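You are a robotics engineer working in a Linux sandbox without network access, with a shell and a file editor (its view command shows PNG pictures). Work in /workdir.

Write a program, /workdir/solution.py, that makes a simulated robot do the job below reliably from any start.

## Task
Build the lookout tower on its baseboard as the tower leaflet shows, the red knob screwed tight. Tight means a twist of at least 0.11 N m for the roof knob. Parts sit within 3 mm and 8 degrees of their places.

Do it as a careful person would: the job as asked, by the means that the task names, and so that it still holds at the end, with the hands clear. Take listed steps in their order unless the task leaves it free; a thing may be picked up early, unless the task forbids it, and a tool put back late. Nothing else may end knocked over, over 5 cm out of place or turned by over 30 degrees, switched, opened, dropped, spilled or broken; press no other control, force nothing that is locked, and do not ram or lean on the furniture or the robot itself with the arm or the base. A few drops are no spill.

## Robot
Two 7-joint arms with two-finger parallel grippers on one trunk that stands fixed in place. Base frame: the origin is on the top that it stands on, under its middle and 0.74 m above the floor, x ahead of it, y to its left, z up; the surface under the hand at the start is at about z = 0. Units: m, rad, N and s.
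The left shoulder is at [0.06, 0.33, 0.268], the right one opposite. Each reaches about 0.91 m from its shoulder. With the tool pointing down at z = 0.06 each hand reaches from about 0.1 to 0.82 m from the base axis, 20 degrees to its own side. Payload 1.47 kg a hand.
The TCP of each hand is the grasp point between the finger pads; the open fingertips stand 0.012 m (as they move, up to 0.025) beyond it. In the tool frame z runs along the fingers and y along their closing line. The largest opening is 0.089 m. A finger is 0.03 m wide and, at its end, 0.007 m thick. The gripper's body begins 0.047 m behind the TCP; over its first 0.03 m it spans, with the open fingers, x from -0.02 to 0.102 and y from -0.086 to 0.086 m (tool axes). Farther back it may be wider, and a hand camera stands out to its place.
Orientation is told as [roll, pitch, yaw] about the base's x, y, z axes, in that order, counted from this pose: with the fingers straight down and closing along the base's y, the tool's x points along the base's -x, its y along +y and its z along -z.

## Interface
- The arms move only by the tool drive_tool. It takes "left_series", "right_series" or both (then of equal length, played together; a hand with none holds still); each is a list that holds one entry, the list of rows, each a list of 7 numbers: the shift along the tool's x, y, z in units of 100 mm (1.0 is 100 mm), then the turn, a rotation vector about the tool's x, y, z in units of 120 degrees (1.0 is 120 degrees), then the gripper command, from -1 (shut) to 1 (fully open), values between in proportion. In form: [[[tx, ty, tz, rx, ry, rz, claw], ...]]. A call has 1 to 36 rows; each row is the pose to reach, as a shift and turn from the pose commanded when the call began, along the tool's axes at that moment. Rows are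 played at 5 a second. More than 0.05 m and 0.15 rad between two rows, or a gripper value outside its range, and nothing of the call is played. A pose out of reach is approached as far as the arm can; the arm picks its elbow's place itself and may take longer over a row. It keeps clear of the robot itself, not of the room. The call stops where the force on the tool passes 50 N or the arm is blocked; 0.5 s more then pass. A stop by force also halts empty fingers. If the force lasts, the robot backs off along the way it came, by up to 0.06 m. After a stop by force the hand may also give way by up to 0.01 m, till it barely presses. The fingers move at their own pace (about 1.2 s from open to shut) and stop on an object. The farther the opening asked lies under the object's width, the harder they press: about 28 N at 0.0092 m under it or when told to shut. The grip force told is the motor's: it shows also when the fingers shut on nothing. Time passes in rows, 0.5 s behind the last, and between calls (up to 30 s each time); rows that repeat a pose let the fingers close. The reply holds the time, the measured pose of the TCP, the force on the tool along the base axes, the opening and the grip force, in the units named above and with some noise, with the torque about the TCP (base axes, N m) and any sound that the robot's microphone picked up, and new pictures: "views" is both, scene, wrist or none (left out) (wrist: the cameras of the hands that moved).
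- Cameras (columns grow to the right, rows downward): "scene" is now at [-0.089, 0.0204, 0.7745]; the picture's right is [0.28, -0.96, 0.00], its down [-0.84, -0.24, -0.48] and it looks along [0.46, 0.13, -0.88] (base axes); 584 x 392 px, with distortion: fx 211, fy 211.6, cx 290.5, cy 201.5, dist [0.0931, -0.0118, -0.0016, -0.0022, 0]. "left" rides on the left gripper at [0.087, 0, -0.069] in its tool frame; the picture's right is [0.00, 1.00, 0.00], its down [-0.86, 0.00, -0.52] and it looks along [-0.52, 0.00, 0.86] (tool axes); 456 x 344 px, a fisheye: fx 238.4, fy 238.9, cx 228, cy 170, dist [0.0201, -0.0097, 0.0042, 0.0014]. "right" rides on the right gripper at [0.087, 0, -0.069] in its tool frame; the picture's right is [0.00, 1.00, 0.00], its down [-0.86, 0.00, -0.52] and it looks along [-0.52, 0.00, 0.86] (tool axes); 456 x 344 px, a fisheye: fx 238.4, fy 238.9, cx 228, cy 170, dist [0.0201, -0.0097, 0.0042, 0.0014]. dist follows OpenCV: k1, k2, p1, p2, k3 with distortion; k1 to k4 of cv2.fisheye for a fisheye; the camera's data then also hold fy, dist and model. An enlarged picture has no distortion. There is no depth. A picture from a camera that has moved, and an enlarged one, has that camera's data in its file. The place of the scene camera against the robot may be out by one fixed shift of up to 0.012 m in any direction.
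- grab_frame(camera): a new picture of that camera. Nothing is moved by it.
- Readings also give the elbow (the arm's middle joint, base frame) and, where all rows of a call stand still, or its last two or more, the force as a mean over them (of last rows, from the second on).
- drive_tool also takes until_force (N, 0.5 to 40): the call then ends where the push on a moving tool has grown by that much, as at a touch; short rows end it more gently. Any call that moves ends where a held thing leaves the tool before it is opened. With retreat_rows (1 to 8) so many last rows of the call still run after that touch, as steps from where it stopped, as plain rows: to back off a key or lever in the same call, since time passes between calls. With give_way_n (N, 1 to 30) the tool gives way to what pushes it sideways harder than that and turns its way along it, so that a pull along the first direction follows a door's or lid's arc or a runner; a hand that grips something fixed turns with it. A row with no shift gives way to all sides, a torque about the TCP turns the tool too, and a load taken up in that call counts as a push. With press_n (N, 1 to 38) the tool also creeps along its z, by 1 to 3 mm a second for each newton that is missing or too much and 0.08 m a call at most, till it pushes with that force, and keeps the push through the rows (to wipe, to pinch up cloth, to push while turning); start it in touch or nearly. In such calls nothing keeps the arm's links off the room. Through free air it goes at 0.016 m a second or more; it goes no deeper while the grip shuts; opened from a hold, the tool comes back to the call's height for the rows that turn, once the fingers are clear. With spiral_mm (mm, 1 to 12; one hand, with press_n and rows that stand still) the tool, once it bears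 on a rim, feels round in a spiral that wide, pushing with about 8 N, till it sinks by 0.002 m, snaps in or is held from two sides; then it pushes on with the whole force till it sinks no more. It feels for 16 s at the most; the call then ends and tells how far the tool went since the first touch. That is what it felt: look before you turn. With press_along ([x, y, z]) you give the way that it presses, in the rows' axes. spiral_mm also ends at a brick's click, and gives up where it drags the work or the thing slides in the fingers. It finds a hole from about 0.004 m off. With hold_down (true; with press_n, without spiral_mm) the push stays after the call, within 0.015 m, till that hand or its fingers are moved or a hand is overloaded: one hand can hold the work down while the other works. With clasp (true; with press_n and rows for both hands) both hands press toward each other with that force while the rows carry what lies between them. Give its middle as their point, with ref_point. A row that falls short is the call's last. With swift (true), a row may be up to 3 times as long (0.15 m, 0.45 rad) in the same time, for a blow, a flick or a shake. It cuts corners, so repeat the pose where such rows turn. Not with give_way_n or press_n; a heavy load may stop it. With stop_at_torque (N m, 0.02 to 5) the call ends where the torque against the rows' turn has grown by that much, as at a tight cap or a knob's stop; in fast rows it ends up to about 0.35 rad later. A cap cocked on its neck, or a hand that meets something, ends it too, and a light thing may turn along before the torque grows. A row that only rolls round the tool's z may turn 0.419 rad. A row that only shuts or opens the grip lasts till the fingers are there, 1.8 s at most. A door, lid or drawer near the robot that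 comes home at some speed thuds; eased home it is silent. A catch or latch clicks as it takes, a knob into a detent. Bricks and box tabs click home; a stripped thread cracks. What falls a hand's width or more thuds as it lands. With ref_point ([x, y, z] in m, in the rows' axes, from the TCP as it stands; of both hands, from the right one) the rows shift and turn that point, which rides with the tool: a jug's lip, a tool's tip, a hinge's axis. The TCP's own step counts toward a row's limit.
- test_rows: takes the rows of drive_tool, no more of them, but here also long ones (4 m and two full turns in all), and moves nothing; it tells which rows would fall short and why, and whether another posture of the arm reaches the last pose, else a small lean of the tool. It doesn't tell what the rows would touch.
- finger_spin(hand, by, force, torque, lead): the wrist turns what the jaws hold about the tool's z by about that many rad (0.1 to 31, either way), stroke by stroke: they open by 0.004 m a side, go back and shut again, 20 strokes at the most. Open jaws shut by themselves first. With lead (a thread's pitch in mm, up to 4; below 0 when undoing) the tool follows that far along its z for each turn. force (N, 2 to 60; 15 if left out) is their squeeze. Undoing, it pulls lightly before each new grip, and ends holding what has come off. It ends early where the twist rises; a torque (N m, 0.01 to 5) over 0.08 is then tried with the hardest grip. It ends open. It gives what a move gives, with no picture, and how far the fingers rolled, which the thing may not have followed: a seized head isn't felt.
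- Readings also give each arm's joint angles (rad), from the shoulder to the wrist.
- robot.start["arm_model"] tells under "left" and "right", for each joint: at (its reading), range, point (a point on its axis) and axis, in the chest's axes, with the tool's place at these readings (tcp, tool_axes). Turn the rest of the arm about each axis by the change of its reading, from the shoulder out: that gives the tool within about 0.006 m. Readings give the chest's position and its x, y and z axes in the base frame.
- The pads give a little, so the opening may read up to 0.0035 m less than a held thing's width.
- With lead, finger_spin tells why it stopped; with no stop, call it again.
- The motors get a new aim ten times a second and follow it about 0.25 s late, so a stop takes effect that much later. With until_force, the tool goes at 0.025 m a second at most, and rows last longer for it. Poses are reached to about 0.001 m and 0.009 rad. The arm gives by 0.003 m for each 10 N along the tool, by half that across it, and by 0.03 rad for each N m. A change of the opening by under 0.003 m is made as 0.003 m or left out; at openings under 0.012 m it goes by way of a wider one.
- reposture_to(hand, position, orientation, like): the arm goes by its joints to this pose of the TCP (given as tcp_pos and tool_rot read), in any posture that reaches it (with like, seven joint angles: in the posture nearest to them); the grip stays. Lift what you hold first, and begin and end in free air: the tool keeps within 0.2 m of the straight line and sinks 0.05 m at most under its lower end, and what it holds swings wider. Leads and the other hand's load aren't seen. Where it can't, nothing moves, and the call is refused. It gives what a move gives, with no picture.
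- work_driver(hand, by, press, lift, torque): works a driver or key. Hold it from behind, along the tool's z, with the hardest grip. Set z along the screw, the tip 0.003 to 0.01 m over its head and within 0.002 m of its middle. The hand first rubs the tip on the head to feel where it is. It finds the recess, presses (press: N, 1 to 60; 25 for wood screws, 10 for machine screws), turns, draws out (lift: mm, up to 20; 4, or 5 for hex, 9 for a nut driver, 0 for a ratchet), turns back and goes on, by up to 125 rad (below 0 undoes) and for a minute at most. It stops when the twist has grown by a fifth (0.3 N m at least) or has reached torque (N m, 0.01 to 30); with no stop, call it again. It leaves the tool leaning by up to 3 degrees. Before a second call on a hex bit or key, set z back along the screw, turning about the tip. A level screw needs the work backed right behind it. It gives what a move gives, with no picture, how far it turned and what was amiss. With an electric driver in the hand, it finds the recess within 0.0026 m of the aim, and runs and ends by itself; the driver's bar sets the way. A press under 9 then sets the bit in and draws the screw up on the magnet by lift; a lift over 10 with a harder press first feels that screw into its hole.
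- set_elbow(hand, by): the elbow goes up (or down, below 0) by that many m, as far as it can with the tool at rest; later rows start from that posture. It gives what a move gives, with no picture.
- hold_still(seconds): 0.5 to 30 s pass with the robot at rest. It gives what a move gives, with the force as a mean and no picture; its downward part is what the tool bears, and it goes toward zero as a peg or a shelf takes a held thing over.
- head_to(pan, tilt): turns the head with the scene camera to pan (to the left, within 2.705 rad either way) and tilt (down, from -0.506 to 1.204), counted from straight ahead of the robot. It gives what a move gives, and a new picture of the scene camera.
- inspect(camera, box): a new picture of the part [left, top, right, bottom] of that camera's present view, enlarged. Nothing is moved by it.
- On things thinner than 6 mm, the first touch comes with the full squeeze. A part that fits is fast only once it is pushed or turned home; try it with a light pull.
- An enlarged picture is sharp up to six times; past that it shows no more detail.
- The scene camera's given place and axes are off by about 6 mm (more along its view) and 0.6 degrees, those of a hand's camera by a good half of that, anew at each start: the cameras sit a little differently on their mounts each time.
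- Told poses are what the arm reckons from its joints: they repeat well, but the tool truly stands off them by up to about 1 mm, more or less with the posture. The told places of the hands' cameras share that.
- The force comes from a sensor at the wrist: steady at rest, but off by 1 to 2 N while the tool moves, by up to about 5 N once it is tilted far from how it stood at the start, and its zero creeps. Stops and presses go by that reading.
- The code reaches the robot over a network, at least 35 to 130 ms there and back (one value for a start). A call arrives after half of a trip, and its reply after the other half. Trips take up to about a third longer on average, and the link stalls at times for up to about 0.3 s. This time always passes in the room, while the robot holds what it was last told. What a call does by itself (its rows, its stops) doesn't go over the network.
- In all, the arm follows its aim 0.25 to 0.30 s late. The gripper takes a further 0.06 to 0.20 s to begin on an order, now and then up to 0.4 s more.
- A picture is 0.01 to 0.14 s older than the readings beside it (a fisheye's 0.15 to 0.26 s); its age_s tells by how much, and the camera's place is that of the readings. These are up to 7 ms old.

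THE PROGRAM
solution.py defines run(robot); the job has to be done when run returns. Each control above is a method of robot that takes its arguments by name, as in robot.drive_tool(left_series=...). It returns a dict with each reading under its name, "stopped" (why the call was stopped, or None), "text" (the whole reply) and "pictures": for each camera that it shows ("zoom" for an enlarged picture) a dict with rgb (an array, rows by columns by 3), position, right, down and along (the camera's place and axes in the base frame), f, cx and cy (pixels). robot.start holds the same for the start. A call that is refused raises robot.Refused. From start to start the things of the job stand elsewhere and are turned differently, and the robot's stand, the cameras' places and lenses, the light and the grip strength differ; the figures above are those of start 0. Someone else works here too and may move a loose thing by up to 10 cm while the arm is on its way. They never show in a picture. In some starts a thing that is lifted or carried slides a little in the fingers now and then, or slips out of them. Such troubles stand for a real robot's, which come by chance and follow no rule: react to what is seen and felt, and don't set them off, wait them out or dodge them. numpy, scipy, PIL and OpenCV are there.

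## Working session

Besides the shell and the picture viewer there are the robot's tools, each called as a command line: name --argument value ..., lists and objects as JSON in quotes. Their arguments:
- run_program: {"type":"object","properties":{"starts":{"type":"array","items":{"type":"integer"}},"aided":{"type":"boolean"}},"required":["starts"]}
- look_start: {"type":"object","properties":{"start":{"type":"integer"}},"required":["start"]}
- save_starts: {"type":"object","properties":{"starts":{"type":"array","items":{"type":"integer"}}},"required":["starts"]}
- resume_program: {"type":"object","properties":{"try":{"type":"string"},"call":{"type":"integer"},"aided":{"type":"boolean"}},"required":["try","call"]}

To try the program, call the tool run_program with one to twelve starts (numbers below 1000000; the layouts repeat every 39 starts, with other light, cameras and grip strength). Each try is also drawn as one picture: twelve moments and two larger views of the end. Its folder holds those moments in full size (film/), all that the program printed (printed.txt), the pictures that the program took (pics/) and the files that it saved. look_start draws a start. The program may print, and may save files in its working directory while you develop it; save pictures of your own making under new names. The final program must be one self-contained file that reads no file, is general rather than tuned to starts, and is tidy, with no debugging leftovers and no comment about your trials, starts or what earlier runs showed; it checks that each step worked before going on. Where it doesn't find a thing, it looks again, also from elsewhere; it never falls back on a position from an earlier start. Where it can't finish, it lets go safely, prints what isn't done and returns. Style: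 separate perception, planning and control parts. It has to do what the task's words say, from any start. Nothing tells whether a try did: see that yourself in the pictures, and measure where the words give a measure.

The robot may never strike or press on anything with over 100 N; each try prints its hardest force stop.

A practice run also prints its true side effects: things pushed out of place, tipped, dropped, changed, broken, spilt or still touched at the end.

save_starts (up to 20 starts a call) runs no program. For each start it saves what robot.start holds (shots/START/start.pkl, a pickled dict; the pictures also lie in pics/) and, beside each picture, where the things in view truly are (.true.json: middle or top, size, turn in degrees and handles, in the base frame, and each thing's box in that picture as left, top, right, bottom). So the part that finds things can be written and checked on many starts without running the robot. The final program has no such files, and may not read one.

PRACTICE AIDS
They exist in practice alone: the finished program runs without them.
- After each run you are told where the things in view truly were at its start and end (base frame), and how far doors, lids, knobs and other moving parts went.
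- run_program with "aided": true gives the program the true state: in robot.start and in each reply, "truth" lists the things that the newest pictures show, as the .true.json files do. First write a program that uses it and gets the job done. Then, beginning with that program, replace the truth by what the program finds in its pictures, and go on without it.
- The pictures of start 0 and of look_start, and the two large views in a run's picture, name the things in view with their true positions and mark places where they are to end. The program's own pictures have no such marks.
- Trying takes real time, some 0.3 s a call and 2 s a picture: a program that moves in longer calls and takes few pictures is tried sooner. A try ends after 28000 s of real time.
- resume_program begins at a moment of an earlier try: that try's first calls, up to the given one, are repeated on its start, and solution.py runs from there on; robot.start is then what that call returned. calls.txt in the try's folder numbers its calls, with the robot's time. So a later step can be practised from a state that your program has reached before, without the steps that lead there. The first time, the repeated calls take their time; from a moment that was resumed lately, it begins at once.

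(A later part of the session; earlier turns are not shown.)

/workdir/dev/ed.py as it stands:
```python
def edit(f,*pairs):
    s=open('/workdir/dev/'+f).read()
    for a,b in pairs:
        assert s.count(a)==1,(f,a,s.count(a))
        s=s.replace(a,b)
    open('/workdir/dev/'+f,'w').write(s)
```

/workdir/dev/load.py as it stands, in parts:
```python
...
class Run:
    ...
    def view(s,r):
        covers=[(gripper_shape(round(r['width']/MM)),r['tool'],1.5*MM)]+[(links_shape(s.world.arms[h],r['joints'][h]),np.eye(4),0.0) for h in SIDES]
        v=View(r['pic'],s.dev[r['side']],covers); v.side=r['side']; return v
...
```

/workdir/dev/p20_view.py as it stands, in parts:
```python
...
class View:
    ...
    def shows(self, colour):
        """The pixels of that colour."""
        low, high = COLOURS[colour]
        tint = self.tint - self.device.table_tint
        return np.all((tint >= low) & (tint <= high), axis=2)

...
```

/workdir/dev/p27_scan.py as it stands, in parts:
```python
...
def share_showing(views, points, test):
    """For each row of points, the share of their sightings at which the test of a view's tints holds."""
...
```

```bash
cd /workdir; cat dev/p27_scan.py dev/p30_stock.py; cat dev/t_leaf.py
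```

```text
SURE, FAIR = 0.7, 0.52


class Scan:
    """Tries a part in very many poses against one view's edges."""

    DIRECTIONS = 8
    UNKNOWN = 0.2

    def __init__(self, view, part, tolerance, covers):
        self.view, self.part = view, part
        scale = view.scale_at(view.on_level([view.centre], 0.03)[0])
        self.masked = view.masked(covers)
        coloured = view.shows(part.colour) & ~self.masked
        strength, angle = view.edges
        strength = strength * ndimage.binary_dilation(coloured, iterations=4)
        self.maps = np.array([self._evidence(strength * (np.abs(wrap(angle - k * np.pi / self.DIRECTIONS, np.pi)) < 0.33),
                                             tolerance * scale) for k in range(self.DIRECTIONS)])
        self.maps[:, self.masked] = self.UNKNOWN
        self.maps[:, [0, -1]] = self.maps[:, :, [0, -1]] = self.UNKNOWN
        thin = part in (LADDER, LEG, KNOB)
        window = 2 * int(scale * (0.011 if thin else 0.55 * part.shape.radius)) + 1
        signs = 6 * strength if part is LADDER else coloured
        self.likeness = np.minimum(cv2.blur(signs.astype(np.float32), (window, window)) / 0.3, 1)
        self.openness = cv2.blur((~self.masked).astype(np.float32), (window, window))
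        matrix = np.array([[view.focal[0], 0, view.centre[0] + 0.5], [0, view.focal[1], view.centre[1] + 0.5], [0, 0, 1]])
        self.matrix = matrix @ view.camera[:3, :3].T

    @staticmethod
    def _evidence(strength, reach):
        """Near 1 close to an edge, less where edges lie so thick that any guess would meet one."""
        size = 2 * int(round(reach)) + 1
        near = cv2.dilate(strength.astype(np.float32), cv2.getStructuringElement(cv2.MORPH_ELLIPSE, (size, size)))
        near = cv2.GaussianBlur(near, (0, 0), 0.5 * reach)
        return near - 0.6 * cv2.blur(near, (7 * size, 7 * size))

    def hints(self, points):
        """How much it looks like the part at these points, and how far the view can tell."""
        pixels = self.view.project(points)
        weight = self.view.inside(pixels) * self.view.sample(pixels, self.openness) ** 2
        return self.view.sample(pixels, self.likeness) * weight, weight

    def scores(self, attitudes, middles):
        """The edges' evidence for each attitude with the part's middle at each of some nearby points."""
        directions, points, tangents = self.part.shape.aspects
        centre = middles.mean(0) - self.view.eye
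        aspect = (-unit(centre) @ attitudes @ directions.T).argmax(1)
        offsets, along = (np.einsum('ij,ajk,ank->ani', self.matrix, attitudes, table[aspect], optimize=True)
                          for table in (points, tangents))
        near = offsets + self.matrix @ centre
        course = along[..., :2] * near[..., 2:] - near[..., :2] * along[..., 2:]
        layer = np.round(np.arctan2(course[..., 0], -course[..., 1]) * self.DIRECTIONS / np.pi).astype(int) % self.DIRECTIONS
        spots = ((middles - self.view.eye) @ self.matrix.T).astype(np.float32)
        u, v, w = (offsets[:, None, :, k].astype(np.float32) + spots[None, :, None, k] for k in range(3))
        height, width = self.maps.shape[1:]
        w = np.maximum(w, 1e-3)
        index = np.clip(v / w, 0, height - 1).astype(np.int32) * width + np.clip(u / w, 0, width - 1).astype(np.int32)
        return self.maps.ravel().take(index + (layer * height * width).astype(np.int32)[:, None]).mean(2)


def guesses(part, scans, spots, stances, tolerance, allowed):
    """Poses in which the part may rest over the spots, the likeliest first."""
    found = []
    for stance in stances:
        attitudes = part.attitudes(stance, tolerance)
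        middles = spots - EZ * ((part.shape.corners - part.shape.middle) @ attitudes[0].T)[:, 2].min()
        votes, weights = np.swapaxes([scan.hints(middles) for scan in scans], 0, 1)
        hints = votes.sum(0) / (weights.sum(0) + min(0.4, 0.1 * len(scans)))
        chosen = np.flatnonzero(hints > 0.45)
        chosen = chosen[allowed(middles[chosen])]
        chosen = chosen[np.argsort(-hints[chosen], kind='stable')[:7000]]
        tiles = np.unique(np.floor(middles[chosen, :2] / (16 * tolerance)), axis=0, return_inverse=True)[1].ravel()
        for tile in np.unique(tiles):
            cases = chosen[tiles == tile]
            seeing = [scan for scan, weight in zip(scans, weights) if weight[cases].max() > 0.2] or scans
            scores = np.sum([scan.scores(attitudes, middles[cases]) for scan in seeing], 0) / (len(seeing) + 1)
            for k in np.argsort(-scores.max(1))[:max(3, len(attitudes) // 8)]:
                spot = middles[cases[scores[k].argmax()]]
                found.append((scores[k].max(), pose(spot - attitudes[k] @ part.shape.middle, attitudes[k])))
    kept = []
    for _, place in sorted(found, key=lambda entry: -entry[0])[:150]:
        if all(part.mismatch(place, other) > min(4 * tolerance, 0.4 * part.shape.radius) for other in kept):
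            kept.append(place)
            yield place


def coverage(part, place, views, covers):
    """The share of the part's silhouette that has its colour, where nothing known stands before it."""
    skin, good, total = apply(place, part.shape.skin), 0, 0
    for view in views:
        before = [(shape, at, margin) for shape, at, margin in covers
                  if shape.hides(apply(inverse(at), view.eye), apply(inverse(at), skin), -1 * MM).mean() > 0.05]
        area = view.silhouette(part.shape, place) & ~view.masked(before)
        good, total = good + (area & view.shows(part.colour)).sum(), total + area.sum()
    return good / (total + 30)


def sunk_share(part, place, covers):
    """The share of the part's skin that would lie inside known things."""
    return sum(np.mean(shape.distance(apply(inverse(at) @ place, part.shape.skin)) < -2 * MM) for shape, at, _ in covers)


def belief(part, place, views, covers=()):
    """How well edges and colour bear out that the part is there, and how well it has room there, from 0 to 1."""
    blur = 0.6 * MM if part.shape.radius < 0.15 else 1.5 * MM
    return (support(part.shape, place, views, covers, blur) * min(1.0, coverage(part, place, views, covers) / 0.6)
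            * max(0.0, 1 - 3 * sunk_share(part, place, covers)))


def facing(views, shape, place):
    """The views that hold some of the shape."""
    return [view for view in views if view.inside(view.project(apply(place, shape.skin))).mean() > 0.1]


def search(part, views, spots, covers=(), masks=None, allowed=lambda middles: np.ones(len(middles), bool)):
    """How well the views bear out the best pose over the spots, and that pose.

    It is not looked for where the views show the masks; these are the covers unless others are given.
    """
    tolerance = max(3 * MM, 0.03 * part.shape.radius)
    doubt = spread((10, 10, 0.5), (0.2, 0.2, 10)) if part.shape.radius > 0.1 else spread(10, 15)
    scans = [Scan(view, part, tolerance, covers if masks is None else masks) for view in views]
    best = (0.0, None)
    for stances in part.stances:
        for guess in itertools.islice(guesses(part, scans, spots, stances, tolerance, allowed), 8):
            near = facing(views, part.shape, guess)
            place = fit(part.shape, guess, near, (tolerance, *COARSE[1:]), doubt, covers=covers)
            before, after = (apply(trial, part.shape.corners)[:, 2].min() for trial in (guess, place))
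            if after > before - 0.013:
                best = max(best, (belief(part, place, near, covers), place), key=lambda entry: entry[0])
        if best[0] > SURE:
            break
    return best


def share_showing(views, points, test):
    """For each row of points, the share of their sightings at which the test of a view's tints holds."""
    hits = total = 0.0
    for view in views:
        pixels = view.project(points)
        seen = view.inside(pixels) & view.open_to(points.reshape(-1, 3)).reshape(points.shape[:-1])
        hits = hits + (seen * view.sample(pixels, test(view).astype(np.float32))).sum(-1)
        total = total + seen.sum(-1)
    return (hits + 0.5) / (total + 1)


def best_border(offsets, shares, inner, outer):
    """The offset at which the shares drop most clearly between the inner and the outer stretches."""
    def mean(offset, stretches):
        return np.mean([np.interp(offset + np.linspace(*stretch, 8), offsets, shares) for stretch in stretches])
    return max(np.arange(-0.06, 0.06, 0.001), key=lambda offset: mean(offset, inner) - mean(offset, outer) - 0.3 * abs(offset))


def centre_leaflet(views, place):
    """Slides a leaflet along its foot until its white margin ends where the views show it."""
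    offsets = np.arange(-0.31, 0.31, 0.002)
    foot = np.stack([apply(place, np.outer(offsets, EY) + [-0.0965 + 0.36 * z, 0, z]) for z in (0.003, 0.006)], 1)
    shares = share_showing(views, foot, lambda view: view.shows('grey'))
    slide = best_border(offsets, shares, [(-0.21, -0.18), (0.18, 0.21)], [(-0.24, -0.21), (0.21, 0.24)])
    return place @ pose(EY * slide)


def find_wall(views, about):
    """The y at which the green table ends on the left."""
    offsets = np.arange(-0.09, 0.09, 0.002)
    strip = table_points(np.arange(0.0, 0.5, 0.01), about + offsets).swapaxes(0, 1)
    return about + best_border(offsets, share_showing(views, strip, lambda view: view.shows('table')), [(-0.02, 0)], [(0, 0.02)])

FLAT = spread((10, 10, 0.05), (0.03, 0.03, 10))
IN_HAND = spread((2, 1, 1.2), (0.4, 2, 0.4))
CLEAR = 0.55


class Stocktaker:
    """Turns views into things in the world."""

    def __init__(self, world):
        self.world = world

    def spots(self, centre=None, reach=2.0, step=0.004):
        """Points on the table and the boards, all over or near one place."""
        world = self.world
        spots = table_points(np.arange(0.0, 0.66, step), np.arange(world.table_edge + 0.045, world.wall, step)).reshape(-1, 3)
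        if centre is not None:
            spots = spots[np.linalg.norm(spots[:, :2] - centre[:2], axis=1) < reach]
        spots[:, 2] = world.level_at(spots)
        return spots

    @staticmethod
    def calibrate(device, place, views):
        """Learns a camera's mount from views of the bare baseboard; tells how well they then agree, and its pose."""
        trials = []
        for offset in (0, -5, 5):
            device.mount = pose(EY * offset * MM)
            found = calibrate(device, BASEBOARD.shape, place, views)
            trials.append((support(BASEBOARD.shape, found, views), found, device.mount))
            if trials[-1][0] > 0.8:
                break
        sureness, place, device.mount = max(trials, key=lambda trial: trial[0])
        return sureness, place

    def measure_wall(self, views):
        self.world.wall, self.world.wall_doubt = find_wall(views, self.world.wall), 0.008

    def find_leaflets(self, views):
        """Measures the two leaflets that stand side by side before the back wall; tells whether both were seen."""
        world, places = self.world, []
        for side in (-1, 1):
            about = np.array([world.BACK_WALL - 0.11, world.wall - world.TABLE_WIDTH / 2 + side * 0.23])
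            spots = self.spots(about, 0.1, 0.01)
            sureness, place = search(LEAFLET, views, spots[np.abs(spots[:, 0] - about[0]) < 0.04])
            note('leaflet', round(sureness, 2), place is not None and (place[:3, 3], np.degrees(yaw_of(place))))
            if sureness > FAIR and abs(yaw_of(place)) < 0.3:
                places.append(centre_leaflet(views, place))
        if len(places) < 2 or apart(*places)[0] < 1.9 * LEAFLET.shape.bounds[1, 1]:
            return False
        world.leaflets = [Thing(LEAFLET, place, 0.002) for place in places]
        return True

    def find_boards(self, views):
        """The two boards on which the parts are laid out, unless they are known and lie as before."""
        world = self.world
        for part, back in ((TRESTLE_BOARD, 0.28), (LOOKOUT_BOARD, 0.92)):
            known = [board.place for board in world.boards if board.part is part]
            if known and (len(facing(views, part.shape, known[0])) < 2 or support(part.shape, known[0], views, blur=1.5 * MM) > 0.45):
                continue
            sureness, place = search(part, views, self.spots(np.array([0.3, world.wall - back]), 0.17, 0.007) * [1, 1, 0])
            note('board', part.name, round(sureness, 2), known and place is not None and place[:2, 3] - known[0][:2, 3])
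            if sureness > FAIR:
                place = yawed([*place[:2, 3], 0], wrap(yaw_of(place) + np.pi / 2, np.pi) - np.pi / 2)
                world.boards = [board for board in world.boards if board.part is not part] + [Thing(part, place)]

    def _search(self, part, views, spots):
        """The likeliest pose over the spots and its sureness: beside the known parts, else on top of those of other colours."""
        def allowed(middles):
            return world.thing_gaps(middles, 0.0) > -0.008

        world = self.world
        known = [thing for thing in world.parts if thing.part is not BASEBOARD]
        covers = [thing.cover for thing in known + world.leaflets]
        beside = search(part, views, spots, covers, [thing.cover for thing in known], allowed)
        alike = [thing for thing in known if thing.part.colour == part.colour]
        near = spots[world.thing_gaps(spots, 0.0, [*alike, *world.leaflets, world.tower.baseboard]) < 0.025]
        if beside[0] > SURE or not len(near):
            return beside
        heaps = np.unique(np.round(np.vstack([near + EZ * rise * MM for rise in (0, 15, 30, 45)]), 3), axis=0)
        on_top = search(part, views, heaps, covers, [thing.cover for thing in alike], allowed)
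        return on_top if on_top[0] > beside[0] + 0.03 else beside

    def find(self, part, views, spots, needed=FAIR):
        """Adds that part to the world if the views show one over the spots."""
        world = self.world
        sureness, place = self._search(part, views, spots)
        note('find', part.name, round(sureness, 2), place is not None and (place[:3, 3], np.degrees(tilt_of(place))))
        if sureness > needed:
            world.parts.append(Thing(part, place))
            self.refine(world.parts[-1], views)

    def take_stock(self, views, spots):
        """Forgets the loose parts that are no longer where they were, and looks over the spots for all missing ones."""
        self.find_boards(views)
        spots = np.column_stack([spots[:, :2], self.world.level_at(spots)])
        for thing in self.world.loose:
            near = facing(views, thing.part.shape, thing.place)
            if len(near) > 1 and np.linalg.norm(spots[:, :2] - thing.middle[:2], axis=1).min() < 0.01:
                thing.examined = False
                if not self.refine(thing, near):
                    self.world.parts.remove(thing)
        for part in self.world.missing:
            self.find(part, views, spots)

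    def refine(self, thing, views):
        """Fits a loose part to these views, right on the level if it stands there; tells whether they bear it out."""
        shape, covers = thing.part.shape, self.world.covers(thing.middle, [thing])
        views = facing(views, shape, thing.place)
        if not in_sight(shape, thing.place, views, covers):
            return True
        place = fit(shape, thing.place, views, COARSE + FINE[2:], spread(4, 6), covers=covers)
        level = self.world.level_at(place[:3, 3])
        if tilt_of(place) < np.radians(0.6 + 0.04 / shape.radius) and abs(place[2, 3] - level) < 3 * MM:
            place = fit(shape, yawed([*place[:2, 3], level], yaw_of(place)), views, FINE, FLAT, covers=covers)
        if belief(thing.part, place, views, covers) < FAIR - 0.07:
            return False
        corners = apply(place, shape.corners)
        thing.place = shifted(place, EZ * max(0.0, self.world.level_at(corners).min() - corners[:, 2].min()))
        return True

    def follow(self, thing, view):
        """Corrects a loose part's place by one close view; tells whether it is still about where it was."""
        shape, covers = thing.part.shape, self.world.covers(thing.middle, [thing])
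        if not in_sight(shape, thing.place, [view], covers):
            return True
        place = fit(shape, thing.place, [view], COARSE, FLAT, covers=covers)
        note('follow', thing.part.name, (place[:3, 3] - thing.place[:3, 3]) / MM, round(support(shape, place, [view], covers), 2))
        if support(shape, place, [view], covers) < CLEAR - 0.07 or thing.part.mismatch(place, thing.place) > 5 * MM:
            return False
        thing.place = place
        return True

    def all_in_place(self, view, point, skip, covers=()):
        """Whether the view bears out the loose parts and the tower near the point. What it doesn't comes into doubt."""
        world, tower = self.world, self.world.tower

        def gone(shape, place, own):
            hiding = [*covers, *world.covers(apply(place, shape.middle), own + skip)]
            if EdgeSearch(view, shape, place, 0.0, hiding).share < 0.5:
                return False
            note('around', own[0].part.name, round(support(shape, place, [view], hiding, 1.5 * MM), 2))
            return support(shape, place, [view], hiding, 1.5 * MM) < 0.4

        near = [thing for thing in world.loose if thing not in skip and np.linalg.norm(thing.middle - point) < 0.25]
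        strays = [thing for thing in near if gone(thing.part.shape, thing.place, [thing])]
        for thing in strays:
            world.forget(thing)
        shifted_tower = np.linalg.norm(tower.place[:2, 3] - point[:2]) < 0.3 and gone(tower.shape, tower.place, tower.things)
        tower.in_doubt |= shifted_tower
        return not strays and not shifted_tower

    def follow_tower(self, views, covers=()):
        """Corrects the tower's place; tells whether it is still about where it was."""
        tower = self.world.tower
        shape, covers = tower.shape, [*covers, *self.world.covers(tower.place[:3, 3], tower.things)]
        if not in_sight(shape, tower.place, views, covers):
            return True
        place = fit(shape, tower.place, views, COARSE + FINE[2:], FLAT, covers=covers)
        note('tower', (place[:3, 3] - tower.place[:3, 3]) / MM, np.degrees(wrap(yaw_of(place) - yaw_of(tower.place))), round(support(shape, place, views, covers), 2))
        if support(shape, place, views, covers) < CLEAR:
            return False
        tower.move_to(place)
        return True

    def find_tower(self, views):
        """Looks for the tower around its last place, and tells whether the views bear out a new one."""
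        tower = self.world.tower
        last = tower.place
        whole = Part('tower', tower.shape, BASEBOARD.colour, 1)
        covers = self.world.covers(last[:3, 3], tower.things)
        _, place = search(whole, views, self.spots(apply(last, whole.shape.middle), 0.15) * [1, 1, 0], covers)
        if place is not None:
            tower.move_to(yawed([*place[:2, 3], 0], yaw_of(place)))
            if self.follow_tower(views):
                return True
            tower.move_to(last)
        return False

    def offset_from_seat(self, step, views):
        """How far the views show a built part off its seat: inf if it is gone, None if they cannot tell."""
        thing = self.world.tower.built[step]
        shape, covers = thing.part.shape, self.world.covers(thing.middle, [thing])
        if not in_sight(shape, thing.place, views, covers):
            return None
        place = fit(shape, thing.place, views, COARSE + FINE[2:], spread((1, 1, 3), (1, 1, 3)), covers=covers)
        note('seat', step.label, (place[:3, 3] - thing.place[:3, 3]) / MM, round(np.degrees(tilt_of(place)), 1), round(support(shape, place, views, covers), 2))
        if support(shape, place, views, covers) < CLEAR - 0.1:
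            return np.inf
        return float(np.linalg.norm(apply(place, shape.middle) - thing.middle))

    def follow_load(self, load, tool, view):
        """Corrects how a part lies in the fingers, where it can slide and swing only between the pads."""
        shape, pivot = load.thing.part.shape, load.grasp.centre
        covers = [(*cover[:2], 2 * MM) for cover in self.world.covers(tool[:3, 3])]
        if not in_sight(shape, tool @ load.in_tool, [view], covers):
            return

        def fitted(in_tool):
            place = fit(shape, tool @ in_tool, [view], COARSE + FINE[2:], IN_HAND, tool[:3, :3], covers, pivot)
            return support(shape, place, [view], covers), inverse(tool) @ place

        sureness, in_tool = fitted(load.in_tool)
        if sureness < 0.75 or load.thing.part.mismatch(in_tool, load.in_tool) > 3 * MM:
            slides = [nudged(load.in_tool, np.array([x * MM, 0, z * MM, 0, np.radians(swing), 0]), apply(load.in_tool, pivot))
                      for x in (-8, -4, 0, 4, 8) for z in (-4, 0, 4, 8, 12) for swing in (-24, -16, -10, -5, 0, 5, 10, 16, 24)]
            slides.sort(key=lambda slide: -support(shape, tool @ slide, [view], covers, 1.5 * MM))
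            best = max(map(fitted, slides[:6]), key=lambda entry: entry[0])
            if best[0] > sureness + 0.04:
                sureness, in_tool = best
        note('load', round(sureness, 2), (apply(in_tool, pivot) - apply(load.in_tool, pivot)) / MM, np.degrees(turn_vector(in_tool @ inverse(load.in_tool))))
        if sureness > (0.75 if load.thing.part.mismatch(in_tool, load.in_tool) > 3 * MM else CLEAR):
            load.grasp = load.grasp.as_held(in_tool)
import sys; ARGS=sys.argv[1:]
exec(open('/workdir/dev/load.py').read())
def note(*a):
    if a[0]=='leaflet': OUT.append(a[1])
for d in sorted(sum((glob.glob(f'/workdir/runs/{a}*') for a in ARGS),[])):
    s=int(d.split('start')[1]); R=Run(d); OUT=[]
    ks=[k for k in range(min(24,len(R.recs))) if R.recs[k]['radius'] in (0.24,0.27)]
    for k in ks: replay(R,k)
    w=World(R.start,guess_wall(R.scene)); st=Stocktaker(w); views=[R.views[k] for k in ks]
    t0=time.time(); st.measure_wall(views); ok=st.find_leaflets(views)
    true=[t for t in things(s) if 'leaf' in t['name']]
    errs=[min((np.round((l.place[:2,3]-t['centre'][:2])/MM).astype(int) for l in w.leaflets),key=np.linalg.norm).tolist() for t in true] if ok else None
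    print(d[-11:],len(ks),ok,[float(x) for x in OUT],errs,round(time.time()-t0,1),flush=True)
```

```bash
cd /workdir; cat dev/p70_job.py
```

```text
# ======================================================================================
# The job
# ======================================================================================

class Scout:
    """Takes the hands' cameras round to keep the picture of the table true."""

    ZONES = {'right': 0.92, 'left': 0.28}
    MIDDLE = 0.6

    def __init__(self, world, hands):
        self.world, self.hands, self.stock = world, hands, Stocktaker(world)
        self.hunted_from = collections.defaultdict(list)

    def _zone(self, back):
        return np.array([0.3, self.world.wall - back, 0.02])

    def views_of(self, point, radius, distance, slants, count, earlier=(), aim=None):
        """Pictures of a place by the nearer free hand, and by the other one if that does not get enough."""
        views = []
        for hand in sorted(self.hands.values(), key=lambda hand: np.linalg.norm(hand.tool[:2, 3] - point[:2])):
            if len(views) < count and not hand.load:
                eyes = [*earlier, *(view.eye for view in views)]
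                views += hand.look_around(point, radius, distance, slants, count - len(views), eyes, aim)
        return views

    def _calibrate(self, hand):
        """Finds the baseboard with one hand's camera and learns from it how that camera sits."""
        middle, eyes = self._zone(self.MIDDLE), []
        for _ in range(4):
            wide = hand.look_around(middle, 0.24, 0.4, (0.3,), 1, eyes)
            eyes += [view.eye for view in wide]
            if not wide:
                continue
            learn_table_tint(wide[0])
            sureness, place = search(BASEBOARD, wide, self.stock.spots(middle, 0.22))
            if sureness > FAIR:
                close = hand.look_around(apply(place, BASEBOARD.shape.middle), 0.13, 0.3, (0.2, 0.45, 0.7), 4, eyes[-1:])
                sureness, place = self.stock.calibrate(hand.device, place, wide + close)
                note('calibrated', hand.side, round(sureness, 2), place[:3, 3], np.degrees(yaw_of(place)))
                if sureness > SURE:
                    return yawed([*place[:2, 3], 0], yaw_of(place)), wide
        raise Trouble('the baseboard is not to be seen')

    def survey(self):
        """Finds the baseboard, the furniture and the parts."""
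        views = []
        for side, back in self.ZONES.items():
            place, wide = self._calibrate(self.hands[side])
            views += wide + self.hands[side].look_around(self._zone(back), 0.27, 0.42, (0.3, 0.5), 4)
        self.world.tower = Tower(Thing(BASEBOARD, place))
        self.world.parts.append(self.world.tower.baseboard)
        self.stock.measure_wall(views)
        if not self.stock.find_leaflets(views):
            feet = [self._zone(self.MIDDLE + side * 0.23) + 0.2 * EX for side in (-1, 1)]
            self.stock.find_leaflets([view for foot in feet for view in self.views_of(foot, 0.3, 0.42, (0.5, 0.7), 2)])
        self.stock.take_stock(views, self.stock.spots())
        self.hunt()

    def hunt(self, near=(0, 0)):
        """Looks all over the table, from ever new sides, while parts are missing."""
        zones = sorted((self.MIDDLE, *self.ZONES.values()), key=lambda back: abs(self._zone(back)[1] - near[1]))
        for slants, back in itertools.product(((0.2, 0.45), (0.35, 0.7)), zones):
            if self.world.missing:
                note('hunt', [part.name for part in self.world.missing])
                views = self.views_of(self._zone(back), 0.3, 0.42, slants, 4, self.hunted_from[back][-8:])
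                self.hunted_from[back] += [view.eye for view in views]
                self.stock.take_stock(views, self.stock.spots(self._zone(back), 0.36))

    def review(self, point):
        """Looks afresh at the loose parts near a point."""
        point = np.array([*point[:2], 0.02])
        views = self.views_of(point, 0.19, 0.33, (0.25, 0.55), 3)
        self.stock.take_stock(views, self.stock.spots(point, 0.17))
        note('review', point, [part.name for part in self.world.missing])

    def examine(self, thing):
        """Measures a part from close by, and tells whether it is there."""
        views = self.views_of(thing.middle, thing.part.shape.radius + 0.025, 0.27, (0.3, 0.6), 3, aim=thing)
        thing.examined = True
        return self.stock.refine(thing, views)

    def find_tower(self):
        """Finds the tower again after it has been shifted."""
        tower, eyes = self.world.tower, []
        for _ in range(2):
            views = self.views_of(tower.place[:3, 3], 0.24, 0.42, (0.25, 0.5), 4, eyes)
            eyes += [view.eye for view in views]
            if self.stock.follow_tower(views) or self.stock.find_tower(views):
                return
        raise Trouble('the tower is not to be seen')

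    def _tower_views(self):
        tower = self.world.tower
        top = max(thing.middle[2] for thing in tower.things)
        return self.views_of(apply(tower.place, [0, 0, top / 2 + 0.01]), 0.11 + top / 5, 0.33, (0.6, 0.9), 3)

    def check_tower(self):
        """Looks at the tower from all round; parts that are not on their seats count as loose again."""
        tower = self.world.tower
        views = self._tower_views()
        if not self.stock.follow_tower(views):
            self.find_tower()
            views = self._tower_views()
        for step in reversed(list(tower.built)):
            if (self.stock.offset_from_seat(step, views) or 0.0) > TOLERANCE:
                self.world.forget(tower.built.pop(step))
            elif step.part in (PLATFORM, ROOM, ROOF, KNOB):
                break
        for part in self.world.missing:
            self.stock.find(part, views, tower.perches(), SURE)
        tower.in_doubt = False

    def clear_doubts(self):
        """Looks again wherever the picture of the table may be wrong."""
        places, point = self.world.places_in_doubt, None
        if self.world.tower.in_doubt:
            self.check_tower()
        while places:
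            point = places[0]
            self.review(point)
            places[:] = [place for place in places if np.linalg.norm(place[:2] - point[:2]) > 0.06]
        if point is not None:
            self.hunt(point)


class Fitter:
    """Takes parts up, puts them down and fits them on the tower."""

    HOVER = 5 * MM
    HOME = 2.2 * MM
    KNOB_LEAD = 1.5
    SNUG_TORQUE, LEAST_TORQUE, KNOB_TORQUE = 0.07, 0.135, 0.16

    def __init__(self, world):
        self.world, self.stock = world, Stocktaker(world)

    def _arrive(self, hand, hold, skip=()):
        """Goes to the top of a hold and looks whether anything has been moved down there. Gives that view."""
        hand.enter(hold)
        view = hand.look(hold.place[:3, 3], 0.25)
        if not self.stock.all_in_place(view, hold.place[:3, 3], list(skip), hand.load_covers):
            raise Trouble('something has been moved')
        return view

    def take(self, hand, thing, hold):
        """Grasps a loose part, looking on the way down whether it is still there, and lifts it."""
        def follow(view):
            if not self.stock.follow(thing, view):
                raise Trouble(f'the {thing.part.name} is not where it was')
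            return thing.place @ side_up @ hold.grasp.tool

        side_up = inverse(thing.place) @ hold.place
        hand.withdraw()
        hand.set_opening(hold.opening)
        goal = follow(self._arrive(hand, hold, [thing]))
        hand.glide([shifted(goal, shift) for shift in hold.way[4:][::-1]])
        goal = follow(hand.look(thing.middle, thing.part.shape.radius + 0.02))
        if hand.feel([shifted(goal, shift) for shift in hold.way[4::-2]], 4 * MM, 3 * MM):
            if apart(hand.tool, goal)[0] > 3 * MM:
                raise Trouble(f'the fingers met something over the {thing.part.name}')
            hand.through([shifted(hand.aim, EZ * 0.8 * MM)])
        if self.world.tower.bears(KNOB_STEP, thing):
            self._unscrew(hand, thing)
        hand.set_opening(0.0)
        note('width', hand.width, hold.grasp.width)
        if not hand.grips(hold.grasp):
            raise Trouble(f'the fingers missed the {thing.part.name}')
        in_tool = inverse(hand.tool) @ thing.place @ side_up
        in_tool[1, 3] -= apply(in_tool, hold.grasp.centre)[1]
        self.world.lift(thing)
        hand.load = Load(thing, hold.grasp.as_held(in_tool))
        hand.withdraw()
        self.sight_load(hand)

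    def _unscrew(self, hand, thing):
        """Frees a knob that has not gone home, so that it can be put on anew."""
        in_tool = inverse(hand.tool) @ thing.place
        if not any(hand.unscrew(self.KNOB_LEAD) for _ in range(5)):
            raise Trouble('the knob does not come off')
        thing.place = hand.tool @ in_tool

    def sight_load(self, hand, radius=0.0):
        """Sees how the part lies in the fingers, and gives the view for further use."""
        shape = hand.load.thing.part.shape
        middle = apply(hand.tool @ hand.load.in_tool, shape.middle * [1, 1, 0.5])
        view = hand.look(middle, max(shape.radius + 0.015, radius))
        self.stock.follow_load(hand.load, hand.tool, view)
        return view

    def put_down(self, hand, hold):
        """Stands the part in the hand on the table."""
        self._arrive(hand, hold)
        hand.glide([shifted(hold.place @ hand.load.grasp.tool, shift) for shift in hold.way[3:][::-1]])
        self.sight_load(hand)
        goal = hold.place @ hand.load.grasp.tool
        hand.glide([shifted(goal, hold.way[2])])
        hand.feel([shifted(goal, -EZ * 6 * MM)], near=8 * MM)
        note('put down', (hand.tool[:3, 3] - goal[:3, 3]) / MM)
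        if hand.tool[2, 3] > goal[2, 3] + 4.5 * MM:
            raise Trouble(f'the {hand.load.thing.part.name} does not get down to the table')
        self.world.set_down(hold.place)
        hand.let_go(hold.opening)
        hand.withdraw()

    def set_aside(self, hand, spot):
        """Lowers the part in the hand over a free spot just as it hangs, until it touches, and lets go."""
        middle = apply(hand.tool @ hand.load.in_tool, hand.load.thing.part.shape.middle)
        hand.through([shifted(hand.aim, (spot - middle) * [1, 1, 0])], until_force=7)
        above, hand.visit = hand.aim, None
        hand.feel([shifted(above, -EZ * above[2, 3])], 4 * MM)
        self.world.lose_held(hand.tool[:3, 3])
        hand.let_go(hand.width + 0.02)
        hand.through([above], until_force=15)

    def _line_up(self, hand, step, side_up):
        """Brings the part just over its pegs or post by sight; gives the tool's pose with the part on its seat."""
        def seated():
            return self.world.tower.seat(step) @ side_up @ hand.load.grasp.tool

        for rise in (0.012, 0.0):
            hand.glide([shifted(seated(), EZ * (step.slide + self.HOVER + rise))])
            if not self.stock.follow_tower([self.sight_load(hand, 0.075)], hand.load_covers):
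                raise Trouble('the tower is not where it was')
        hand.glide([shifted(seated(), EZ * (step.slide + self.HOVER))])
        return seated()

    def _push_on(self, hand, step, seated):
        """Lowers the part until it bears; where it catches, presses, then feels round. Tells how far it is from home."""
        def lower():
            home = pose([*hand.aim[:2, 3], seated[2, 3] + step.thread - 8 * MM], hand.aim[:3, :3])
            hand.feel([home], 3 * MM if step.slide > 0.03 else 2 * MM, 10 * MM)
            note('short', step.label, round((hand.tool[2, 3] - seated[2, 3] - step.thread) / MM, 1), (hand.tool[:2, 3] - seated[:2, 3]) / MM)
            return hand.tool[2, 3] - seated[2, 3] - step.thread

        short, stuck = lower(), 0
        while short > self.HOME and stuck < 2:
            hand.press_down(10, spiral_mm=3.5 * stuck)
            before, short = short, lower()
            stuck = stuck + 1 if short > before - 2 * MM else 0
        return short

    def fit_on(self, hand, step, hold):
        """Puts the part in the hand on its seat and lets go. Tells whether it was felt to get all the way."""
        tower = self.world.tower
        side_up = inverse(tower.seat(step)) @ hold.place
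        self._arrive(hand, hold)
        way = [shift for shift in hold.way[::-1] if shift[2] > step.slide + self.HOVER + 0.012]
        hand.glide([shifted(hold.place @ hand.load.grasp.tool, shift) for shift in way])
        for _ in range(3):
            short = self._push_on(hand, step, self._line_up(hand, step, side_up))
            if short < max(step.slide - step.thread - 5 * MM, self.HOME):
                break
            hand.glide([shifted(hand.aim, EZ * 0.012)], 12)
        else:
            raise Trouble(f'the {step.label} does not go on')
        load = hand.load
        self.world.set_down(tower.seat(step) @ side_up)
        tower.built[step] = load.thing
        if step.thread:
            hand.load = None
            self._screw_down(hand, step, load.grasp)
        hand.let_go(hold.opening)
        hand.withdraw()
        return -4 * MM < short < self.HOME

    def _screw_down(self, hand, step, grasp):
        """Spins the knob until it bears on the roof, then tightens it."""
        centre = self.world.tower.seat(step)[:3, 3] + EZ * (grasp.tool[2, 3] + 1 * MM)
        for _ in range(7):
            snug = hand.spin(18.0, self.KNOB_LEAD, self.SNUG_TORQUE)
            note('spin', snug, (hand.tool[:3, 3] - centre) / MM)
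            hand.glide([pose(centre, turn_onto(hand.aim[:3, 2], -EZ) @ hand.aim[:3, :3])])
            if snug and (hand.tighten(self.KNOB_TORQUE) > self.LEAST_TORQUE or hand.spin(0.8, self.KNOB_LEAD, self.KNOB_TORQUE)):
                return
        self.world.tower.built.pop(step)
        raise Trouble('the knob does not get tight')

    def seems_seated(self, hand, step):
        """Whether one view from above shows the part just fitted on its seat."""
        views = [hand.look(self.world.tower.built[step].middle, 0.11)]
        offset = self.stock.offset_from_seat(step, views) if self.stock.follow_tower(views) else None
        return offset is not None and offset < TOLERANCE

    def back_off(self, hand):
        """After trouble: takes the hand up again, with the part if it still has it."""
        if hand.load and not hand.grips(hand.load.grasp):
            self.world.lose_held(hand.tool[:3, 3])
            hand.load = None
        if hand.visit and not hand.load:
            hand.let_go(hand.visit.opening)
        try:
            hand.withdraw()
        finally:
            hand.visit = None


class Job:
    """Builds the tower step by step, and starts afresh from what it sees after any trouble."""

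    MOVES_PER_STEP = 16

    def __init__(self, robot):
        rig = Rig(robot)
        scene = View(robot.start['pictures']['scene'], Camera())
        learn_table_tint(scene)
        self.world = World(robot.start, guess_wall(scene))
        self.hands = {side: Hand(rig, self.world, side) for side in SIDES}
        for hand in self.hands.values():
            hand.other = self.hands[hand.pilot.other_side]
            hand.pilot.other_joints = hand.other.joints
        self.scout, self.fitter = Scout(self.world, self.hands), Fitter(self.world)
        self.planner = Planner(self.world, {side: hand.pilot for side, hand in self.hands.items()})

    def _plan(self, step):
        """The next transfer; parts that lie or lean are measured from close by first."""
        if not any(thing.part is step.part for thing in self.world.loose):
            self.scout.hunt()
        for thing in self.world.loose:
            if tilt_of(thing.place) > 0.03 and not thing.examined and not self.scout.examine(thing):
                self.world.forget(thing)
                raise Trouble(f'the {thing.part.name} is not where it was')
        for hand in self.hands.values():
            hand.pilot.other_joints = hand.other.pilot.parking
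        transfer = self.planner.plan(step)
        for hand in self.hands.values():
            hand.pilot.other_joints = hand.other.joints
        if transfer is None:
            candidates = [thing for thing in self.world.loose if thing.part is step.part]
            self.world.places_in_doubt += [thing.middle for thing in candidates]
            raise Trouble(f'no way to take the {step.part.name}' if candidates else f'no {step.part.name} is to be seen')
        note('transfer', step.label, describe(transfer))
        return transfer

    def advance(self, step):
        """Makes one transfer toward this step."""
        tower = self.world.tower
        for thing in self.world.loose:
            if not step.thread and tower.bears(step, thing):
                tower.built[step] = thing
                return
        transfer = self._plan(step)
        hand, thing, hold = self.hands[transfer.side], transfer.thing, transfer.pick
        try:
            self.fitter.take(hand, thing, hold)
            hold = transfer.put
            if thing.part.mismatch(hand.load.in_tool, inverse(hold.grasp.tool)) > 6 * MM:
                other_hold = self.planner.hold_for(hand.side, hand.load, hold.place, transfer.final)
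                if other_hold is None:
                    raise Trouble(f'the {thing.part.name} has shifted in the fingers')
                hold = other_hold
            if transfer.final:
                tower.in_doubt = True
                seated = self.fitter.fit_on(hand, step, hold) and self.fitter.seems_seated(hand, step)
                tower.in_doubt = not (seated and tower.steps_left)
            else:
                self.fitter.put_down(hand, hold)
        except Trouble:
            hand.pilot.mishaps.append(hold.tool)
            self.world.places_in_doubt.append(hold.place[:3, 3])
            raise

    def unload(self, hand):
        """Gets rid of a part that is still in the hand: stood up in order if there is a way, else as it hangs."""
        self.fitter.sight_load(hand)
        hand.load.rests_tried += 1
        hold = hand.load.rests_tried <= 2 and self.planner.rest_for(hand.side, hand.load, hand.joints)
        if hold:
            hand.pilot.mishaps.append(hold.tool)
            self.fitter.put_down(hand, hold)
            hand.pilot.mishaps.pop()
        else:
            self.fitter.set_aside(hand, (self.planner.free_spots(hand.load.thing, 1) or [hand.tool[:3, 3]])[0])

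    def recover(self):
        """Brings the hands up and empty, and looks again at whatever is in doubt."""
        for hand in self.hands.values():
            self.fitter.back_off(hand)
        for hand in self.hands.values():
            self.scout.clear_doubts()
            if hand.load:
                self.unload(hand)
        self.scout.clear_doubts()

    def build(self):
        self.scout.survey()
        tower, moves = self.world.tower, collections.Counter()
        while tower.steps_left or tower.in_doubt:
            step = (tower.steps_left or STEPS[-1:])[0]
            moves[step] += 1
            if moves[step] > self.MOVES_PER_STEP:
                raise Trouble(f'the {step.label} could not be fitted')
            try:
                self.recover()
                if tower.steps_left:
                    self.advance(tower.steps_left[0])
            except Trouble as trouble:
                print(f'{step.label}: {trouble}')
                note('TROUBLE', step.label, trouble)

    def finish(self):
        """Lets go of everything, takes the hands away and says what is not done."""
        for hand in [*self.hands.values()] * 3:
            try:
                self.fitter.back_off(hand)
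                if hand.load:
                    self.unload(hand)
                hand.park()
            except Trouble as trouble:
                print(f'While clearing the {hand.side} hand: {trouble}')
        left = self.world.tower.steps_left if self.world.tower else STEPS
        print('Not done: ' + ', '.join(step.label for step in left) if left else 'The tower is built.')


def run(robot):
    job = Job(robot)
    try:
        job.build()
    except Trouble as trouble:
        print(f'Giving up: {trouble}')
    finally:
        job.finish()
```

```bash
cd /workdir/dev; python3 - <<'E'
from ed import edit
edit('p27_scan.py',
("def best_border(offsets, shares, inner, outer):\n    \"\"\"The offset at which the shares drop most clearly between the inner and the outer stretches.\"\"\"",
 "def best_border(offsets, shares, inner, outer, reach):\n    \"\"\"The offset within reach at which the shares drop most clearly between the inner and the outer stretches.\"\"\""),
("np.arange(-0.06, 0.06, 0.001), key","np.arange(-reach, reach, 0.001), key"),
("offsets = np.arange(-0.31, 0.31, 0.002)","offsets = np.arange(-0.36, 0.36, 0.002)"),
("[(-0.24, -0.21), (0.21, 0.24)])","[(-0.24, -0.21), (0.21, 0.24)], 0.11)"),
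("    return about + best_border(offsets, share_showing(views, strip, lambda view: view.shows('table')), [(-0.02, 0)], [(0, 0.02)])",
 "    shares = share_showing(views, strip, lambda view: view.shows('table'))\n    return about + best_border(offsets, shares, [(-0.02, 0)], [(0, 0.02)], 0.06)"))
E
cd /workdir; export OMP_NUM_THREADS=1 OPENBLAS_NUM_THREADS=1; (timeout 550 python3 dev/t_leaf.py 022 023 > /tmp/leafA.txt 2>&1 &) ; timeout 550 python3 dev/t_leaf.py 024 026 031 > /tmp/leafB.txt 2>&1; cat /tmp/leafA.txt /tmp/leafB.txt
```

```text
022_start15 4 False [0.0, 0.0] None 0.6
022_start16 10 True [0.76, 0.79] [[0, 0], [1, -1]] 3.7
022_start18 10 True [0.78, 0.77] [[2, 0]] 3.4
022_start19 10 False [0.68, 0.66] None 3.2
022_start22 10 True [0.8, 0.77] [[2, 0], [1, -2]] 3.5
022_start26 10 True [0.8, 0.75] [[2, -1], [2, -1]] 3.4
022_start29 10 True [0.82, 0.79] [[2, -1], [2, 2]] 3.5
022_start30 10 True [0.76, 0.75] [] 3.3
022_start32 10 True [0.8, 0.77] [[1, 0], [0, -2]] 3.4
022_start35 10 True [0.78, 0.79] [[1, 2], [2, 3]] 3.6
/022_start4 10 True [0.87, 0.81] [[1, -1], [1, 0]] 3.5
/022_start6 10 True [0.74, 0.81] [[2, -1], [2, -1]] 3.7
023_start15 10 True [0.71, 0.78] [[1, -1], [5, 0]] 3.5
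023_start23 10 True [0.78, 0.67] [[3, -1]] 3.6
023_start24 10 True [0.81, 0.84] [[2, 2], [1, 2]] 3.7
023_start27 10 True [0.87, 0.83] [[1, -1], [1, -1]] 3.4
023_start28 10 True [0.8, 0.72] [[3, -1]] 3.4
023_start31 10 True [0.74, 0.63] [] 3.5
023_start36 10 True [0.85, 0.8] [[1, -1], [1, -1]] 3.7
023_start39 10 True [0.81, 0.73] [[1, 0]] 3.5
023_start41 10 True [0.83, 0.76] [[1, 1], [1, -2]] 3.4
023_start44 10 True [0.85, 0.8] [[2, -1], [1, 1]] 3.5
023_start59 10 True [0.77, 0.77] [[1, 2], [1, 2]] 3.3
023_start77 10 True [0.71, 0.81] [[1, 0], [1, -1]] 3.4
024_start27 10 True [0.86, 0.82] [[1, -2], [1, -1]] 3.4
024_start28 10 True [0.84, 0.8] [[1, 0]] 3.5
024_start40 10 True [0.66, 0.77] [[2, -1], [3, -1]] 3.4
024_start42 10 True [0.88, 0.83] [[2, -1], [1, 2]] 3.5
024_start43 10 True [0.81, 0.7] [[1, 0], [1, 0]] 3.3
024_start45 10 True [0.75, 0.74] [[3, -1], [3, -1]] 3.6
024_start46 10 True [0.78, 0.78] [[2, 1], [2, 0]] 3.5
024_start47 10 True [0.88, 0.73] [[1, -1], [2, -1]] 3.4
024_start48 10 True [0.78, 0.79] [[1, 1], [0, 3]] 3.5
024_start49 10 True [0.7, 0.79] [[3, 0]] 3.5
024_start50 10 True [0.8, 0.81] [[2, 0], [1, 1]] 3.4
024_start51 10 True [0.8, 0.81] [[2, -2], [1, 0]] 3.6
026_start52 10 True [0.88, 0.78] [[1, -1], [2, 2]] 3.5
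026_start53 10 True [0.86, 0.82] [[1, 3], [1, 1]] 3.5
026_start54 10 True [0.82, 0.77] [[1, 0], [1, -1]] 3.6
026_start55 10 True [0.77, 0.74] [[0, -1], [3, -2]] 3.6
026_start56 10 True [0.8, 0.76] [[2, -1], [2, 3]] 3.5
026_start57 10 True [0.79, 0.75] [[1, -2]] 3.3
026_start58 10 True [0.78, 0.63] [[2, -4], [5, -1]] 3.5
026_start60 10 False [0.76, 0.51] None 3.3
026_start61 10 True [0.81, 0.82] [[0, -1], [1, 0]] 3.3
026_start62 10 True [0.67, 0.67] [[2, 1]] 3.1
026_start63 10 False [0.69, 0.71] None 3.4
026_start70 10 True [0.84, 0.77] [] 3.5
031_start64 10 True [0.79, 0.79] [[3, -1]] 3.6
031_start65 10 True [0.79, 0.82] [[0, 0], [0, 0]] 3.4
031_start66 10 True [0.85, 0.83] [[1, 1], [2, 0]] 3.6
031_start67 10 True [0.7, 0.73] [[2, -1]] 3.3
031_start68 10 True [0.73, 0.73] [[2, 0], [1, 0]] 3.5
031_start69 10 True [0.83, 0.81] [] 3.5
031_start71 10 True [0.76, 0.73] [[2, -2], [2, -3]] 3.3
031_start72 10 True [0.71, 0.76] [[3, -1]] 3.4
031_start73 10 True [0.7, 0.78] [[3, -2]] 3.5
031_start74 10 True [0.82, 0.8] [[1, 0], [2, 2]] 3.4
031_start75 10 True [0.78, 0.72] [[3, -2], [2, -1]] 3.4
031_start76 10 True [0.86, 0.84] [[1, -2], [2, -1]] 3.5
```

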